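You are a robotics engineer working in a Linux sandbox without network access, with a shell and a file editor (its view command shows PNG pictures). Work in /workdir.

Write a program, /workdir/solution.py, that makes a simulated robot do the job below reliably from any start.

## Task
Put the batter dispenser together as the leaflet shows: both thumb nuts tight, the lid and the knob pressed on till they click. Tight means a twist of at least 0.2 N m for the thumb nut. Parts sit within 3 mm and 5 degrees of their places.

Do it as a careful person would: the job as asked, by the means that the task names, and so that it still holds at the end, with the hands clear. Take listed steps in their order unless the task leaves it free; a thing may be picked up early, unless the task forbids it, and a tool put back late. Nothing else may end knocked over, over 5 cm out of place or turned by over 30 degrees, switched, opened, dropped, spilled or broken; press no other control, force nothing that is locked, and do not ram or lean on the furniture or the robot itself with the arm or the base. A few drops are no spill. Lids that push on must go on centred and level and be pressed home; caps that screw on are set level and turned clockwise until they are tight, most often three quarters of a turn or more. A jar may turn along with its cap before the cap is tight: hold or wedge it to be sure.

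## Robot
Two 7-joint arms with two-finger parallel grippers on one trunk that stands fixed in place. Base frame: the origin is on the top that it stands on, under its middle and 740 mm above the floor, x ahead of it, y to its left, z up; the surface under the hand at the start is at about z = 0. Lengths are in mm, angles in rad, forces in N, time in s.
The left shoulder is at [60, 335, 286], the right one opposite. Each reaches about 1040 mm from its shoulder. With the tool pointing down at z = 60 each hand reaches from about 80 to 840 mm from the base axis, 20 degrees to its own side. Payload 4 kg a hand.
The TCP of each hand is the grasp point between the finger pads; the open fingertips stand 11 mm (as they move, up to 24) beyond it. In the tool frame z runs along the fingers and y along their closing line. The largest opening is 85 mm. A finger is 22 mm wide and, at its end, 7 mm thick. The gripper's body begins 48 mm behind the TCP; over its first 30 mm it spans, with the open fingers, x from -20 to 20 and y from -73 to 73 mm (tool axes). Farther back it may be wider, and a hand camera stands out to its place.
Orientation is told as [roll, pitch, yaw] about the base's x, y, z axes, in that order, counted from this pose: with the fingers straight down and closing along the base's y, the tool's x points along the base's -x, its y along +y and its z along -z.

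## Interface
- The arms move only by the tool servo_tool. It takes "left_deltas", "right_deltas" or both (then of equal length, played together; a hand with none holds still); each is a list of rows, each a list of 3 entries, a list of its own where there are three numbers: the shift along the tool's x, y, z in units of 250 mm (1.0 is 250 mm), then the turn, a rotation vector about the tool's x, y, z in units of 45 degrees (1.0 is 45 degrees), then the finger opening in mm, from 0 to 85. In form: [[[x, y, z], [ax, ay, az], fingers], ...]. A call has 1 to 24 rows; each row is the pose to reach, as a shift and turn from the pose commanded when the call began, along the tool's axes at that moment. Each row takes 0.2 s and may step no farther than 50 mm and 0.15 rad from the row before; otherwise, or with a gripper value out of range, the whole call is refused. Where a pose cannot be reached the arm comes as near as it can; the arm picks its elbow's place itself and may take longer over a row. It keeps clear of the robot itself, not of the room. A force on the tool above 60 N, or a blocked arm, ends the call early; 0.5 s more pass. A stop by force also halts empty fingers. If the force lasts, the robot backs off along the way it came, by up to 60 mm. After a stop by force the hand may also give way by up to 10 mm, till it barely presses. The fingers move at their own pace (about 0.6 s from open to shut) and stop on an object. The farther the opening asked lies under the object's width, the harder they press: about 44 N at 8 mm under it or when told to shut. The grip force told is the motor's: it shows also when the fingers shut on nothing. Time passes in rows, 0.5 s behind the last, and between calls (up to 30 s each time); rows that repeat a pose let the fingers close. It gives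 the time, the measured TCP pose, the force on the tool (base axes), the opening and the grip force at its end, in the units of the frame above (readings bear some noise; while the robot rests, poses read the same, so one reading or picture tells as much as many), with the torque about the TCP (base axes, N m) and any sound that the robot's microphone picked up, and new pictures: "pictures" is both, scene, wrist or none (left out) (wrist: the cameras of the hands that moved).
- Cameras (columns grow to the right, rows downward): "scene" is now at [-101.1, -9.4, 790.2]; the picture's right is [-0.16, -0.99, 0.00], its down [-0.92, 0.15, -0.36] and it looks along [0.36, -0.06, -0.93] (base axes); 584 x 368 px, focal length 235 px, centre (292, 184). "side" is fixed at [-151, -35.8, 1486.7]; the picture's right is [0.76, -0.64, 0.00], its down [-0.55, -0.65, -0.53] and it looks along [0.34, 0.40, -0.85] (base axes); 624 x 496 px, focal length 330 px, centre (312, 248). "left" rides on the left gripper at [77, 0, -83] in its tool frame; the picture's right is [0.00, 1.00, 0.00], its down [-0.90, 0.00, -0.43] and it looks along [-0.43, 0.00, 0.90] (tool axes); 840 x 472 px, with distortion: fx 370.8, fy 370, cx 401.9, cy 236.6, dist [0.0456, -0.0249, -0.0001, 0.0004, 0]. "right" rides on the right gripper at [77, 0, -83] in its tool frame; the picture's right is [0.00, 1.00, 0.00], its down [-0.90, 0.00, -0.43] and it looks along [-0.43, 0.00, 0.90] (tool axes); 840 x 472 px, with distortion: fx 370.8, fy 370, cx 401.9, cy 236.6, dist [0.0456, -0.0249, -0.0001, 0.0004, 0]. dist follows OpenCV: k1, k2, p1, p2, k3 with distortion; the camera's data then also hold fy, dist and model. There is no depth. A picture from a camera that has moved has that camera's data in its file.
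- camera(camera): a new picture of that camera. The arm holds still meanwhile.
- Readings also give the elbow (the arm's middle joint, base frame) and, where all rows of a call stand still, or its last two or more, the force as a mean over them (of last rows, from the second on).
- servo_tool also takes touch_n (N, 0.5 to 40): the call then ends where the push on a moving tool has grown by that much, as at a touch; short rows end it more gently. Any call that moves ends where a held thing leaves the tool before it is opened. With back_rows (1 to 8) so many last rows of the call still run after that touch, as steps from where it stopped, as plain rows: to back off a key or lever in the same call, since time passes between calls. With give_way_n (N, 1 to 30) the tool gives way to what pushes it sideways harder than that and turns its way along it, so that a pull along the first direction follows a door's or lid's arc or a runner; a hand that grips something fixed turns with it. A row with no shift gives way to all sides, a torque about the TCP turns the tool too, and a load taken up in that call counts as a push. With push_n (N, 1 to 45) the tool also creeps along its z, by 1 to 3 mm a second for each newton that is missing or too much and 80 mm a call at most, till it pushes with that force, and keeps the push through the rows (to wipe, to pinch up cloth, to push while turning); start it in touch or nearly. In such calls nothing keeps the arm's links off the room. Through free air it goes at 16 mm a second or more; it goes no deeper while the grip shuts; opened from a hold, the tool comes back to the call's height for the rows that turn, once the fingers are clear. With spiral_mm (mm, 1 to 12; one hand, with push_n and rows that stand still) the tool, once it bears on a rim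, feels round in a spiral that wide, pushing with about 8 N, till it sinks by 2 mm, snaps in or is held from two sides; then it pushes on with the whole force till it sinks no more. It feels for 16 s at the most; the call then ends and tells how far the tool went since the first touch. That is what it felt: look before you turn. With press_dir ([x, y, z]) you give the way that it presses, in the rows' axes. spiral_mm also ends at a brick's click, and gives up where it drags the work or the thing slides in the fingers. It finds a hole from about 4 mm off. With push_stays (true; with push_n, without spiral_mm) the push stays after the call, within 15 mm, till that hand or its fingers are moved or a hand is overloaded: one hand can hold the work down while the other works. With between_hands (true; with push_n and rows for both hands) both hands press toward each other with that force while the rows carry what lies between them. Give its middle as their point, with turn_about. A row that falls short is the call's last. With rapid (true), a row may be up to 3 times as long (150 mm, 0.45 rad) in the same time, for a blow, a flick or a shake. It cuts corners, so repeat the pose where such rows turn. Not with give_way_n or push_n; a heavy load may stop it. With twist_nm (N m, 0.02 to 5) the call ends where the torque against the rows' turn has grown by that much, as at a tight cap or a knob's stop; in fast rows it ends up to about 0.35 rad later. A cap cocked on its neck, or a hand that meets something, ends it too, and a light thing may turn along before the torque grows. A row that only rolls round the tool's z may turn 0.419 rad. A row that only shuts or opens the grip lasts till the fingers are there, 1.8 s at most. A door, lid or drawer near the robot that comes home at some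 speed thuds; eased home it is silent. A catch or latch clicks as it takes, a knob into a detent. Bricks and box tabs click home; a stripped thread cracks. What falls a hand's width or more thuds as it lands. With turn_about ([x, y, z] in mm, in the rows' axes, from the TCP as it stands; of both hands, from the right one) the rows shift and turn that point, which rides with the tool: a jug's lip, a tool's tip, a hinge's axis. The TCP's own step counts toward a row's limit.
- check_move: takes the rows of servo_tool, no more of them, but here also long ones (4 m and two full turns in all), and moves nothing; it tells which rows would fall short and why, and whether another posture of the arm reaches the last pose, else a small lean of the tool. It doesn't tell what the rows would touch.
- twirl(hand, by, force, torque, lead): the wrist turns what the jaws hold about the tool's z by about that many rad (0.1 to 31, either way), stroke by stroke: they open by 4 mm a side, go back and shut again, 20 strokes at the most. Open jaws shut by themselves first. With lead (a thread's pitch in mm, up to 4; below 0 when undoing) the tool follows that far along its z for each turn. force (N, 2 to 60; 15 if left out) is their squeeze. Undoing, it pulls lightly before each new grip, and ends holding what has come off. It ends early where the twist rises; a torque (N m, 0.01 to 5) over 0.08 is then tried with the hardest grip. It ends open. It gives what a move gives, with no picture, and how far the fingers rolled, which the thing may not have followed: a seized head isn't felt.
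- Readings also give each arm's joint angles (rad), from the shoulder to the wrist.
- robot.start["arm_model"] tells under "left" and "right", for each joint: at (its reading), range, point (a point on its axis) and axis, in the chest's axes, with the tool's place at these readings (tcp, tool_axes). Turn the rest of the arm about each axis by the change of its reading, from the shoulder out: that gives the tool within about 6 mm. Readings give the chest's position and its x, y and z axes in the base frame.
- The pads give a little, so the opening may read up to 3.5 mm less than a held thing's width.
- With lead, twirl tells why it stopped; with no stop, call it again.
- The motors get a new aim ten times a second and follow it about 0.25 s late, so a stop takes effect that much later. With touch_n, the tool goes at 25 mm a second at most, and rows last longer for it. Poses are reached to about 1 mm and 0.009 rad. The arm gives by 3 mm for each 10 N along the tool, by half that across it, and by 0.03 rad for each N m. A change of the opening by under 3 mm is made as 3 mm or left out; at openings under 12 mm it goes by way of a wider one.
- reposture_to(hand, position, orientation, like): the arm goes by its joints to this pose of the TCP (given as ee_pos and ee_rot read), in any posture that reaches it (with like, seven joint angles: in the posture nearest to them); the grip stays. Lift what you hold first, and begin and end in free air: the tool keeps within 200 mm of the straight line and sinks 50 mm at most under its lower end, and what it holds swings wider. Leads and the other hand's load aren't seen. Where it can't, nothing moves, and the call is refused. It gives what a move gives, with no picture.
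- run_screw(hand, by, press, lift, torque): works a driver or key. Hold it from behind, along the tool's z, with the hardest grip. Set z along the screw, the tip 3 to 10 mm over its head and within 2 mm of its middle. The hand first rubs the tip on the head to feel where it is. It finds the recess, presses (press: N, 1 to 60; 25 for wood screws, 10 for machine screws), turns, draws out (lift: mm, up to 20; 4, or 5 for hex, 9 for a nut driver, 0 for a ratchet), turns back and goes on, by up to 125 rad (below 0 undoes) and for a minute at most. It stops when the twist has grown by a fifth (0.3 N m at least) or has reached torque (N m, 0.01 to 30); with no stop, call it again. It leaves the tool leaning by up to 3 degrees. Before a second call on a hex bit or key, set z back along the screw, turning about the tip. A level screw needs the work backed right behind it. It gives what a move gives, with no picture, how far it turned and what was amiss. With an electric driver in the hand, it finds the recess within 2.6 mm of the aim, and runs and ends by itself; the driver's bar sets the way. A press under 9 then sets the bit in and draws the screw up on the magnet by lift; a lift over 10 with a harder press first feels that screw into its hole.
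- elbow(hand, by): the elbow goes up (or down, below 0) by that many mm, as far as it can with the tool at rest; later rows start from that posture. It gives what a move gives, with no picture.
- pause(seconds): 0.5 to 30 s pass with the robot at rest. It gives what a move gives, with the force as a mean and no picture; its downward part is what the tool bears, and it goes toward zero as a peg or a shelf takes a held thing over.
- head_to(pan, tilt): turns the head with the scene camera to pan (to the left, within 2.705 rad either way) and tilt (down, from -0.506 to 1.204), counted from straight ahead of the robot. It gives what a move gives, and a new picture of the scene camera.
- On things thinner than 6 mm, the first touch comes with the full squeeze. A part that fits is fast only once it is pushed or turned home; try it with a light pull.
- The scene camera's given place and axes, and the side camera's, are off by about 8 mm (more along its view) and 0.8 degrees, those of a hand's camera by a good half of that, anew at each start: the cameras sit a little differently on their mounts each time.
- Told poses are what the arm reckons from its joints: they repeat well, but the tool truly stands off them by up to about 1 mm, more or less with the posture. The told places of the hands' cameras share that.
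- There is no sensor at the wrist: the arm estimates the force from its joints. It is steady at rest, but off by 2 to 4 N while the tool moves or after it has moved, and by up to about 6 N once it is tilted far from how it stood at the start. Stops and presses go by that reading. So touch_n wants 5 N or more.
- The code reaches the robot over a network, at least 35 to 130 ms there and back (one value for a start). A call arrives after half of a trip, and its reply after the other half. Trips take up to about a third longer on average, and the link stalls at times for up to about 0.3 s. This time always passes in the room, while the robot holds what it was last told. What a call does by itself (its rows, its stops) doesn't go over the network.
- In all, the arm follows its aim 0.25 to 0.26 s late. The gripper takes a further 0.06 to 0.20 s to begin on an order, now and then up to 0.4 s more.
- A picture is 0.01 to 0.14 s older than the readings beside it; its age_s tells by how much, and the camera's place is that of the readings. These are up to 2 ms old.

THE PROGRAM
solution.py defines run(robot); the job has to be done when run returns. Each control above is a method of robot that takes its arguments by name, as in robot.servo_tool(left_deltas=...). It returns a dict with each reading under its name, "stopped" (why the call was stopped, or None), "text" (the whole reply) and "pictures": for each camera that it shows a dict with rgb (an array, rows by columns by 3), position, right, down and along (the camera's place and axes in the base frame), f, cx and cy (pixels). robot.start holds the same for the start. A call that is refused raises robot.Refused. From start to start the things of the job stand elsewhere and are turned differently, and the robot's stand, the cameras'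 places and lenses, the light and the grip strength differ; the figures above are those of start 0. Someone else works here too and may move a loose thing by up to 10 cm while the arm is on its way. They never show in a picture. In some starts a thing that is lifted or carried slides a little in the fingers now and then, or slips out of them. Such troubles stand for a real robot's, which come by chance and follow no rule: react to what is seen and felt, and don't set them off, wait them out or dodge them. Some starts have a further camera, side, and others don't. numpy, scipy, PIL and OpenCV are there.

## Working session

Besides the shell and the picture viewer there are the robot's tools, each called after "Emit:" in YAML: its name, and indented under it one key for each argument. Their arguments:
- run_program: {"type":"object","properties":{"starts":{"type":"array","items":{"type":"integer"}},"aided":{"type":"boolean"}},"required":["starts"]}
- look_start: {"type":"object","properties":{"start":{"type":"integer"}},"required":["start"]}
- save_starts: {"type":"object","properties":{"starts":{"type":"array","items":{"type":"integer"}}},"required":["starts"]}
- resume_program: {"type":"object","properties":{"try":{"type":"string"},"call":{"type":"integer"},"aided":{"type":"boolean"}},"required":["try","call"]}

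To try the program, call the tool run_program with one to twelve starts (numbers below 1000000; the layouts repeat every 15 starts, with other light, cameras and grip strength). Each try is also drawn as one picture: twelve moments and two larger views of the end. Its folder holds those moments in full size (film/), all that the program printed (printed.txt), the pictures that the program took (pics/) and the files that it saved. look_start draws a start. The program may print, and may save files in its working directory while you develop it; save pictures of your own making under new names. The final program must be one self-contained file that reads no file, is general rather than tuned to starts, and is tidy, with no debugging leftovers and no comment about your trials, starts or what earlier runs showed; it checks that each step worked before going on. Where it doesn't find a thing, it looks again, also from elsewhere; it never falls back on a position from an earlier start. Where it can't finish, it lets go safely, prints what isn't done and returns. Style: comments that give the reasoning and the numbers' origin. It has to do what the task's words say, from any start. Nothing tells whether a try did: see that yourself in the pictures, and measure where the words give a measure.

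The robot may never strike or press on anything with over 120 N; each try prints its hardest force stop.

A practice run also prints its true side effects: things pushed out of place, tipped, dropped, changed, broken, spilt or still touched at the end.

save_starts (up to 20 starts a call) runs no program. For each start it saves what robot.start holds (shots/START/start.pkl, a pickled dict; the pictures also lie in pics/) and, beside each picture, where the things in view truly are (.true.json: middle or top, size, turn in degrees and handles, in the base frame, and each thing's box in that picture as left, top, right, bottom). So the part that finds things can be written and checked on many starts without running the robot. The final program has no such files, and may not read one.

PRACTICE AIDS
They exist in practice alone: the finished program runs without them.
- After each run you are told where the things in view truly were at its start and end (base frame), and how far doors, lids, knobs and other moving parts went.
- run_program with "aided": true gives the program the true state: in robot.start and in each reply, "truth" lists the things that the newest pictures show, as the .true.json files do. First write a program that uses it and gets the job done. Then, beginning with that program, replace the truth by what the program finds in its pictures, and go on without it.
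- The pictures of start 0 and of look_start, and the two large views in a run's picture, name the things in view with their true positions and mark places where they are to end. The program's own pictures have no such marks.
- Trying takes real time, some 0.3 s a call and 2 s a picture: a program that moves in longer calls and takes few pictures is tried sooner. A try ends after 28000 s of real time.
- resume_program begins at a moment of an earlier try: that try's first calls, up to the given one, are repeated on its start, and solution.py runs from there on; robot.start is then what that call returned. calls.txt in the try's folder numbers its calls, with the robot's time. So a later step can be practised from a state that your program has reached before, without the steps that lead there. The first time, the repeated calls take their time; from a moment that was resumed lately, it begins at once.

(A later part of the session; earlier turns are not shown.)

```bash
cd /workdir && sed -n 1850,2240p solution.py
```

```text
        found = self.discover(name, views, area)
        if name == "bridge" and not found:
            self.things += holders
        return found


# ---------------------------------------------------------------- the job

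class Step(NamedTuple):
    """One picture of the leaflet. Heights are of the part's bottom over the base's bottom."""
    part: str
    base: str  # the thing by which the part is lined up
    seat: float  # where it comes to rest
    entry: float  # where it can first touch what is built
    slack: float = 2.0  # how far over its seat it may stand when merely set in
    x: float = 0.0
    drop: float = 0.0  # how far over its seat it is let go
    lean: float = 0.6  # the most that the tool may lean (rad)


STEPS = (
    Step("tray", "stand", 15.7, 18.5),
    Step("grid", "tray", 4, 18),
    Step("bridge", "stand", 78, 94.6),
    # A nut stands on the first turn of its thread, 7.5 mm over the bridge.
    *[Step("nut", "bridge", 8, 16.6, slack=9, x=x, lean=0.0) for x in (-STUD_X, STUD_X)],
    Step("nozzle", "bridge", -18, 8, lean=1.3),
    # The finger inside the ring has to stop short of the spigot's tip.
    Step("ring", "nozzle", 36, 60, drop=21.5),
    Step("hopper", "nozzle", 44, 60),
    Step("strainer", "hopper", 50, 100),
    # Once they are well on their way, the rod and the spring slide home by themselves.
    Step("rod", "hopper", 2, 78, slack=8, lean=0.8),
    Step("spring", "rod", 81.3, 144, slack=20, lean=1.3),
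    # The lid and the knob stand on their catches. The lid meets the rod before the hopper.
    Step("lid", "hopper", 93, 146, slack=5),
    Step("knob", "lid", 41, 53, slack=5),
)
FASTENED = ("nut", "lid", "knob")
NUT_TWIST = 0.3  # N m: half as much again as the 0.2 that counts as tight
THREAD_PITCH = 1.25  # mm: a nut sinks 7.5 mm in six turns
# Where else to try when a part stands on the rim of its seat, in mm along the hand's x and y.
# The closest fits leave 0.5 mm of play, and the pictures tell x less well than y.
FEELERS = ((0, 0), (0.7, 0), (-0.7, 0), (0.35, 0.6), (-0.35, -0.6), (-0.35, 0.6), (0.35, -0.6),
           (1.4, 0), (-1.4, 0), (0, 1.3), (0, -1.3), (2.2, 0), (-2.2, 0))


class Shifted(Trouble):
    """What is built doesn't stand where it did."""


class Job(Handler):
    """Builds the dispenser, one step of the leaflet after the other."""

    def __init__(self, robot):
        super().__init__(robot)
        self.built = []
        self.fast = False  # whether the present step's part has come tight or clicked

    def seat_of(self, step, height=None):
        base = self.named(step.base)[0]
        return base.pose * at(step.x, 0, step.seat if height is None else height)

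    def goal_of(self, step):
        """Where the hand has to bring the part."""
        return self.seat_of(step).raised(step.drop)

    def clear_height(self, step):
        """The height, counted as in the step, at which a part passes over all that is built."""
        top = max(thing.top for thing in self.built + self.named("stand"))
        return top + 25 - self.named(step.base)[0].pose.p[2]

    def in_seat(self, step, part, slack):
        """Whether the part is within the job's 3 mm and 5 degrees of its seat, or slack over it."""
        off = self.seat_of(step).inverse() * part.pose
        askew = max(off.tilt, abs(wrap(off.yaw, np.pi)) if part.name in OBLONG else 0)
        # Fastening may shift the base by a few mm; the stud or rod keeps the part centred on it.
        aside = 7 if part.name in FASTENED else 3
        return np.hypot(*off.p[:2]) < aside and -3 < off.p[2] < slack and askew < np.radians(5)

    # -------- fetching

    def plan_to_seat(self, part, step):
        return self.plan(part, self.goal_of(step), self.clear_height(step) - step.seat, step.lean)

    def plan_halfway(self, part, step, rests, count):
        """A plan and a spot, out of so many, to set the part down so that the next grip takes it
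        to its seat, or, if it is laid on its side, at least stands it up. None if there is none."""
        start = part.pose
        # Near the table the hand can swing through no more than a right angle. Squat parts may
        # be let go 0.25 rad short of their rest, which is well inside their tipping angle.
        for rest, cant in product(rests, (0, 0.25) if part.name in ("nut", "knob") else (0,)):
            ways = []
            for spot in self.free_spots(part, rest)[:3 * count:3]:
                release = spot.turned(-cant * spot.R[:, 0])
                release = release.raised(-part.placed(release).bottom)
                if plan := self.plan(part, release, 60):
                    ways.append((plan, release, spot))
            for plan, release, spot in sorted(ways, key=lambda way: way[0].sweep):
                part.pose = spot
                onward = (self.plan_to_seat(part, step) or rest.tilt > LYING > rests[0].tilt
                          and self.plan_halfway(part, step, rests[:1], 3))
                part.pose = start
                if onward:
                    return plan, release

    def bring_nearer(self, part, step):
        """Move a part that no grip takes straight to its seat."""
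        rests = [rest for rest in rests_of(part.name) if rest.tilt < min(part.pose.tilt + 0.1, 2.2)]
        if part.name == "rod" or part.name == "nozzle" and part.pose.tilt > LYING:
            # Their feet are too narrow to stand them up.
            rests = rests[1:] or rests_of(part.name)[1:2]
        way = self.plan_halfway(part, step, rests, 12)
        if not way:
            self.forget(part)
            raise Trouble(f"no grip reaches the {part.name}")
        plan, spot = way
        self.take(part, plan)
        self.rise_clear(plan.arm)
        self.put_down(plan.arm, spot)
        if spot.tilt > 0.1:
            self.forget(part)  # it may settle or roll

    def locate(self, step):
        """The loose part for the step. One that got lost over its seat is first sought there."""
        seated = Thing(step.part, self.seat_of(step))

        def loose():
            return [thing for thing in self.named(step.part) if thing.loose]

        def over_seat(point):
            return np.hypot(*(point - seated.middle)[:2]) < 30

        known = self.named(step.part)
        missing = len(known) < sum(other.part == step.part for other in STEPS)
        if (missing and step.part in self.lost and over_seat(self.lost[step.part])
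                and not any(over_seat(thing.middle) for thing in known)):
            support = fit_either(seated, self.close_views(seated), self.others(),
                                 (2, 2, 4, 0, 0, 0), (5, 5, 20, 0.25, 0.25, 0.05))
            if if_sure([(support, seated)]):
                self.things.append(seated)
        if not loose():
            self.hunt(step.part)
        return min(loose(), key=lambda thing: np.linalg.norm(thing.pose.p - self.seat_of(step).p))

    def fetch(self, step):
        """Get the step's part into a hand that can set it in."""
        for _ in range(6):
            part = self.locate(step)
            plan = self.plan_to_seat(part, step)
            if plan:
                if plan.arm not in self.tuned:
                    self.tune_camera(plan.arm)
                return self.take(part, plan)
            self.bring_nearer(part, step)
        raise Trouble(f"no grip takes the {step.part} to its seat")

    # -------- setting in

    def sight_base(self, step, views):
        """The base's pose as these views show it. Its level place is kept for later steps."""
        base = self.named(step.base)[0]
        twin = copy(base)
        spin, tilt = 0.03 * (base.name in OBLONG), 0.02 * (base.name == "rod")
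        if fit(twin, views, self.others(base), (4, 4, 0.5, tilt, tilt, spin)) < LIKELY:
            raise Shifted(f"the {base.name} isn't where it was")
        base.pose = Pose((*twin.pose.p[:2], base.pose.p[2]), twin.pose.R)
        return twin.pose

    def set_in(self, step, arm):
        """Lower the held part into its seat, lined up by the pictures and checked by the depth."""
        part, clear = arm.load, self.clear_height(step)
        base = self.named(step.base)[0].pose
        # The grip was planned with room to spare, and the fingers are drawn on the thick side.
        facing = self.facing(arm, self.goal_of(step), clear - step.seat, -2)
        if not facing:
            raise Trouble(f"the hand has no room to set the {part.name} in")

        def tool_at(height, feeler=(0, 0)):
            pose = base * at(step.x, 0, height) * facing
            return arm.tool_for(pose.shifted(about_z(arm.tool.yaw) @ (*feeler, 0)))

        def has_room():
            joints = arm.posture(tool_at(step.seat + step.drop))
            return room(arm, joints, self.obstacles(arm), GRIPS[part.name].width + RELEASE) > -3

        def height():
            return base.inner(part.pose.p)[2]

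        views = self.look_round(arm, tool_at(clear), self.named(step.base)[0])
        base = self.sight_base(step, views)
        if np.pi - tool_at(clear).tilt > step.lean + 0.05 or not has_room():
            raise Trouble(f"the {part.name} has swivelled in the fingers")
        self.approach(arm, tool_at(clear))
        arm.settle_at(tool_at(clear), within=1.5)
        arm.settle_at(tool_at(step.entry + 5), within=1.5, step=5, touch_n=GUARD)
        view = arm.view_from(arm.tool)
        self.check_load(arm, view)
        base = self.sight_base(step, views + [view])
        rim, feeler, untried = step.entry, FEELERS[0], list(FEELERS[1:])
        if step.drop:
            arm.settle_at(tool_at(rim + 3))
            return arm.settle_at(tool_at(step.seat + step.drop), within=0.4)
        while True:
            arm.settle_at(tool_at(rim + 3, feeler))
            if not arm.line_to(tool_at(rim - 4, feeler), step=1.5, touch_n=TOUCH)["stopped"]:
                if part.name == "spring":  # it may have given way on the rod's tip unfelt
                    self.check_load(arm, arm.view_from(arm.tool))
                arm.line_to(tool_at(step.seat - 3, feeler), step=3, touch_n=TOUCH)
            if height() < step.seat + step.slack:
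                return
            if height() < rim - 5:  # past one rim and on the next
                untried = [offset for offset in FEELERS if offset != feeler]
            if not untried:
                raise Trouble(f"the {part.name} doesn't go in")
            rim = height()
            arm.line_to(arm.tool.raised(3))
            self.check_load(arm, arm.view_from(arm.tool))
            feeler = untried.pop(0)

    def tighten(self, step, arm):
        """Run the nut down its stud till the twist tells that it is tight."""
        nut, start, roll, arm.load = arm.load, arm.tool, arm.joints[6], None
        # A call makes 2.6 turns, and six bring the nut home.
        for _ in range(4):
            arm.read(self.robot.twirl(hand=arm.side, by=31.0, force=15, torque=NUT_TWIST,
                                      lead=THREAD_PITCH))
            if arm.stopped:
                break
        tight, arm.asked = "torque asked" in (arm.stopped or ""), arm.gap
        self.fast |= tight
        nut.pose = self.seat_of(step, step.seat if tight else step.seat + 4)
        self.rise_clear(arm)
        # The strokes wind the wrist up, at times by over half a turn: unwind it in two halves.
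        wound = arm.mirror * (arm.joints[6] - roll)
        wound += wrap(start.yaw - arm.tool.yaw - wound)
        arm.line_to(arm.tool.turned(UP * wound / 2))
        arm.line_to(Pose(arm.tool.p, start.R))
        if not tight:
            raise Trouble("the nut didn't come tight")

    def press(self, step, arm):
        """Push the held part down, harder each time, till it clicks; catches take at 13 to 18 N.
        It is let go in any case, as lifting a part that has caught would lift the hopper too."""
        part, arm.load = arm.load, None
        part.pose = at(*self.seat_of(step).p, part.pose.yaw)
        home = arm.tool_for(part.pose)
        for force in (20, 28, 36):
            arm.line_to(arm.tool.raised(-14), step=1.5, touch_n=force)
            # Under the push the arm gives way sideways, and takes the hopper along in its play.
            arm.line_to(home.raised(arm.tool.p[2] + 0.5 - home.p[2]))
            self.fast |= arm.clicked
            if self.fast:
                break
        arm.jaws(round(GRIPS[part.name].width + RELEASE))
        self.rise_clear(arm)
        if not self.fast:
            raise Trouble(f"the {part.name} didn't click")

    def push_ring_home(self, step, arm):
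        """Push down the ring, which may wedge askew, with fingers that just pass the spigot."""
        gap = 30
        arm.jaws(gap)

        def tool_at(height, yaw):
            return Pose(self.seat_of(step, height + 8 + finger_reach(gap)).p, tool_axes(yaw))

        yaw = arm.tool.yaw
        self.approach(arm, tool_at(step.entry + 20, yaw))
        arm.line_to(tool_at(step.entry + 20, yaw))
        for _ in range(3):
            arm.settle_at(tool_at(step.entry + 4, yaw), within=0.5)
            arm.line_to(tool_at(step.seat - 2, yaw), step=2, touch_n=GUARD)
            if arm.tool.p[2] < tool_at(step.seat + 2, yaw).p[2]:
                break
            # Push on its other two sides, turning the wrist toward its mid range.
            arm.line_to(tool_at(step.entry + 4, yaw), step=8)
            yaw += np.pi / 2 * np.sign(arm.joints[6] * arm.mirror)
        arm.jaws(48)
        self.rise_clear(arm)

    def check_seated(self, step, part, arm):
        """See that the part stands in its seat, and count it as built if so."""
        seat = self.seat_of(step)
        part.pose = at(*seat.p, part.pose.yaw)
        views = self.look_round(arm, Pose(arm.tool.p + UP * 10, tool_axes(arm.tool.yaw)), part)
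        self.confirm(part, views, 3)
        if not self.in_seat(step, part, 3):
            raise Trouble(f"the {part.name} isn't seated")
        part.pose = at(*part.pose.p[:2], seat.p[2], part.pose.yaw)
        part.loose = False
        self.built.append(part)

    def put_in(self, step):
        """Fetch the part, bring it to its seat, fasten it if it needs that, and let go."""
        self.fetch(step)
        arm, part = self.busy, self.busy.load
        arm.clicked = False
        attached = self.fast and apart(part.pose, self.seat_of(step)) < 15
        if not (attached or self.in_seat(step, part, step.slack)):
            self.rise_clear(arm)
            self.carry_over(arm)
            self.set_in(step, arm)
        if part.name == "nut":
            self.tighten(step, arm)
        elif part.name in FASTENED:
            self.press(step, arm)
        else:
            self.let_go(arm)
        return part

    def do(self, step):
        part = self.locate(step)
        # A ring that is already round the spigot only needs pushing.
        if part.name != "ring" or apart(part.pose, self.seat_of(step)) > 8:
            part = self.put_in(step)
        if part.name == "ring":
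            self.push_ring_home(step, self.busy)
        self.check_seated(step, part, self.busy)

    # -------- trouble

    def find_stand_again(self):
        """Look for the stand with all that is built on it, and note where they are now."""
        members = self.named("stand") + self.built
        old, area = members[0].pose, disc(members[0].pose.p, 130)
        whole = if_sure(find(Thing("stand", shape=joined(members)), [Pose()], self.survey(area),
                             self.table, area, self.others(*members)), LIKELY)
        if not whole:
            raise Trouble("the stand isn't to be found")
        # Its two ends are alike, so it is taken to have turned the least.
        motion = at(*whole.pose.p, old.yaw + wrap(whole.pose.yaw - old.yaw, np.pi)) * old.inverse()
        for thing in members:
            thing.pose = motion * thing.pose

    def recover(self, step, trouble):
        """After trouble, get the hand empty and clear, so that the step can begin anew."""
        arm, part = self.busy, self.busy.load
        if isinstance(trouble, Slipped):
            arm.load = None
            if apart(part.pose, self.seat_of(step)) < 4:
                part.pose = at(*self.seat_of(step).p, part.pose.yaw)
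            else:
                self.forget(part)
        if not arm.load:
            arm.jaws(min(max(round(arm.gap + RELEASE), 30), 85))
        self.rise_clear(arm)
        if arm.load:
            self.put_down(arm)
            if len(rests_of(part.name)) > 1:
                self.forget(part)  # it may have toppled
        if isinstance(trouble, Shifted):
            self.find_stand_again()

    def persevere(self, step):
        """Do the step, beginning anew after each trouble."""
        trouble, self.fast = None, False
        for _ in range(8):
            try:
                if trouble:
                    print(f"{step.part}: {trouble}; trying again")
                    self.recover(step, trouble)
                return self.do(step)
            except Trouble as error:
                if isinstance(error, Blocked) and isinstance(trouble, Blocked):
                    raise  # whatever is in the way, it isn't run into again and again
                trouble = error
        raise trouble

    def withdraw(self):
        """Leave the work with empty hands. Where no way is found, the hand stays where it is."""
        with suppress(Trouble, self.robot.Refused):
            if self.busy and self.busy.load:
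                self.recover(None, None)
        with suppress(Trouble, self.robot.Refused):
            if self.busy:
                self.travel(self.busy, self.parking(self.busy))


def run(robot):
    job = Job(robot)
    try:
        job.open_up()
        job.take_stock()
        for step in STEPS:
            job.persevere(step)
        print("The dispenser is put together.")
    except (Trouble, Stuck, robot.Refused) as reason:
        left = ", ".join(step.part for step in STEPS[len(job.built):])
        print(f"Stopped, because {reason}. Not built in: {left}.")
    job.withdraw()
```

```bash
cd /workdir && grep -niE "start [0-9]|trial|earlier run|runs? showed|debug|TODO|practice|layout" solution.py; grep -n "print(" solution.py; python -m pyflakes solution.py 2>&1 | head; awk 'length>100' solution.py | wc -l
```

```text
741:TRIALS = np.vstack([np.zeros(6), np.random.default_rng(0).uniform(-1, 1, (1200, 6))])
771:            moves = (scale * TRIALS) @ (e.by_thing @ basis).T
777:        step = scale * TRIALS[np.argmax(merit * (1 - 0.02 * scale * (TRIALS ** 2).sum(1)))]
2210:                    print(f"{step.part}: {trouble}; trying again")
2236:        print("The dispenser is put together.")
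2239:        print(f"Stopped, because {reason}. Not built in: {left}.")
python3.13: No module named pyflakes
0
```

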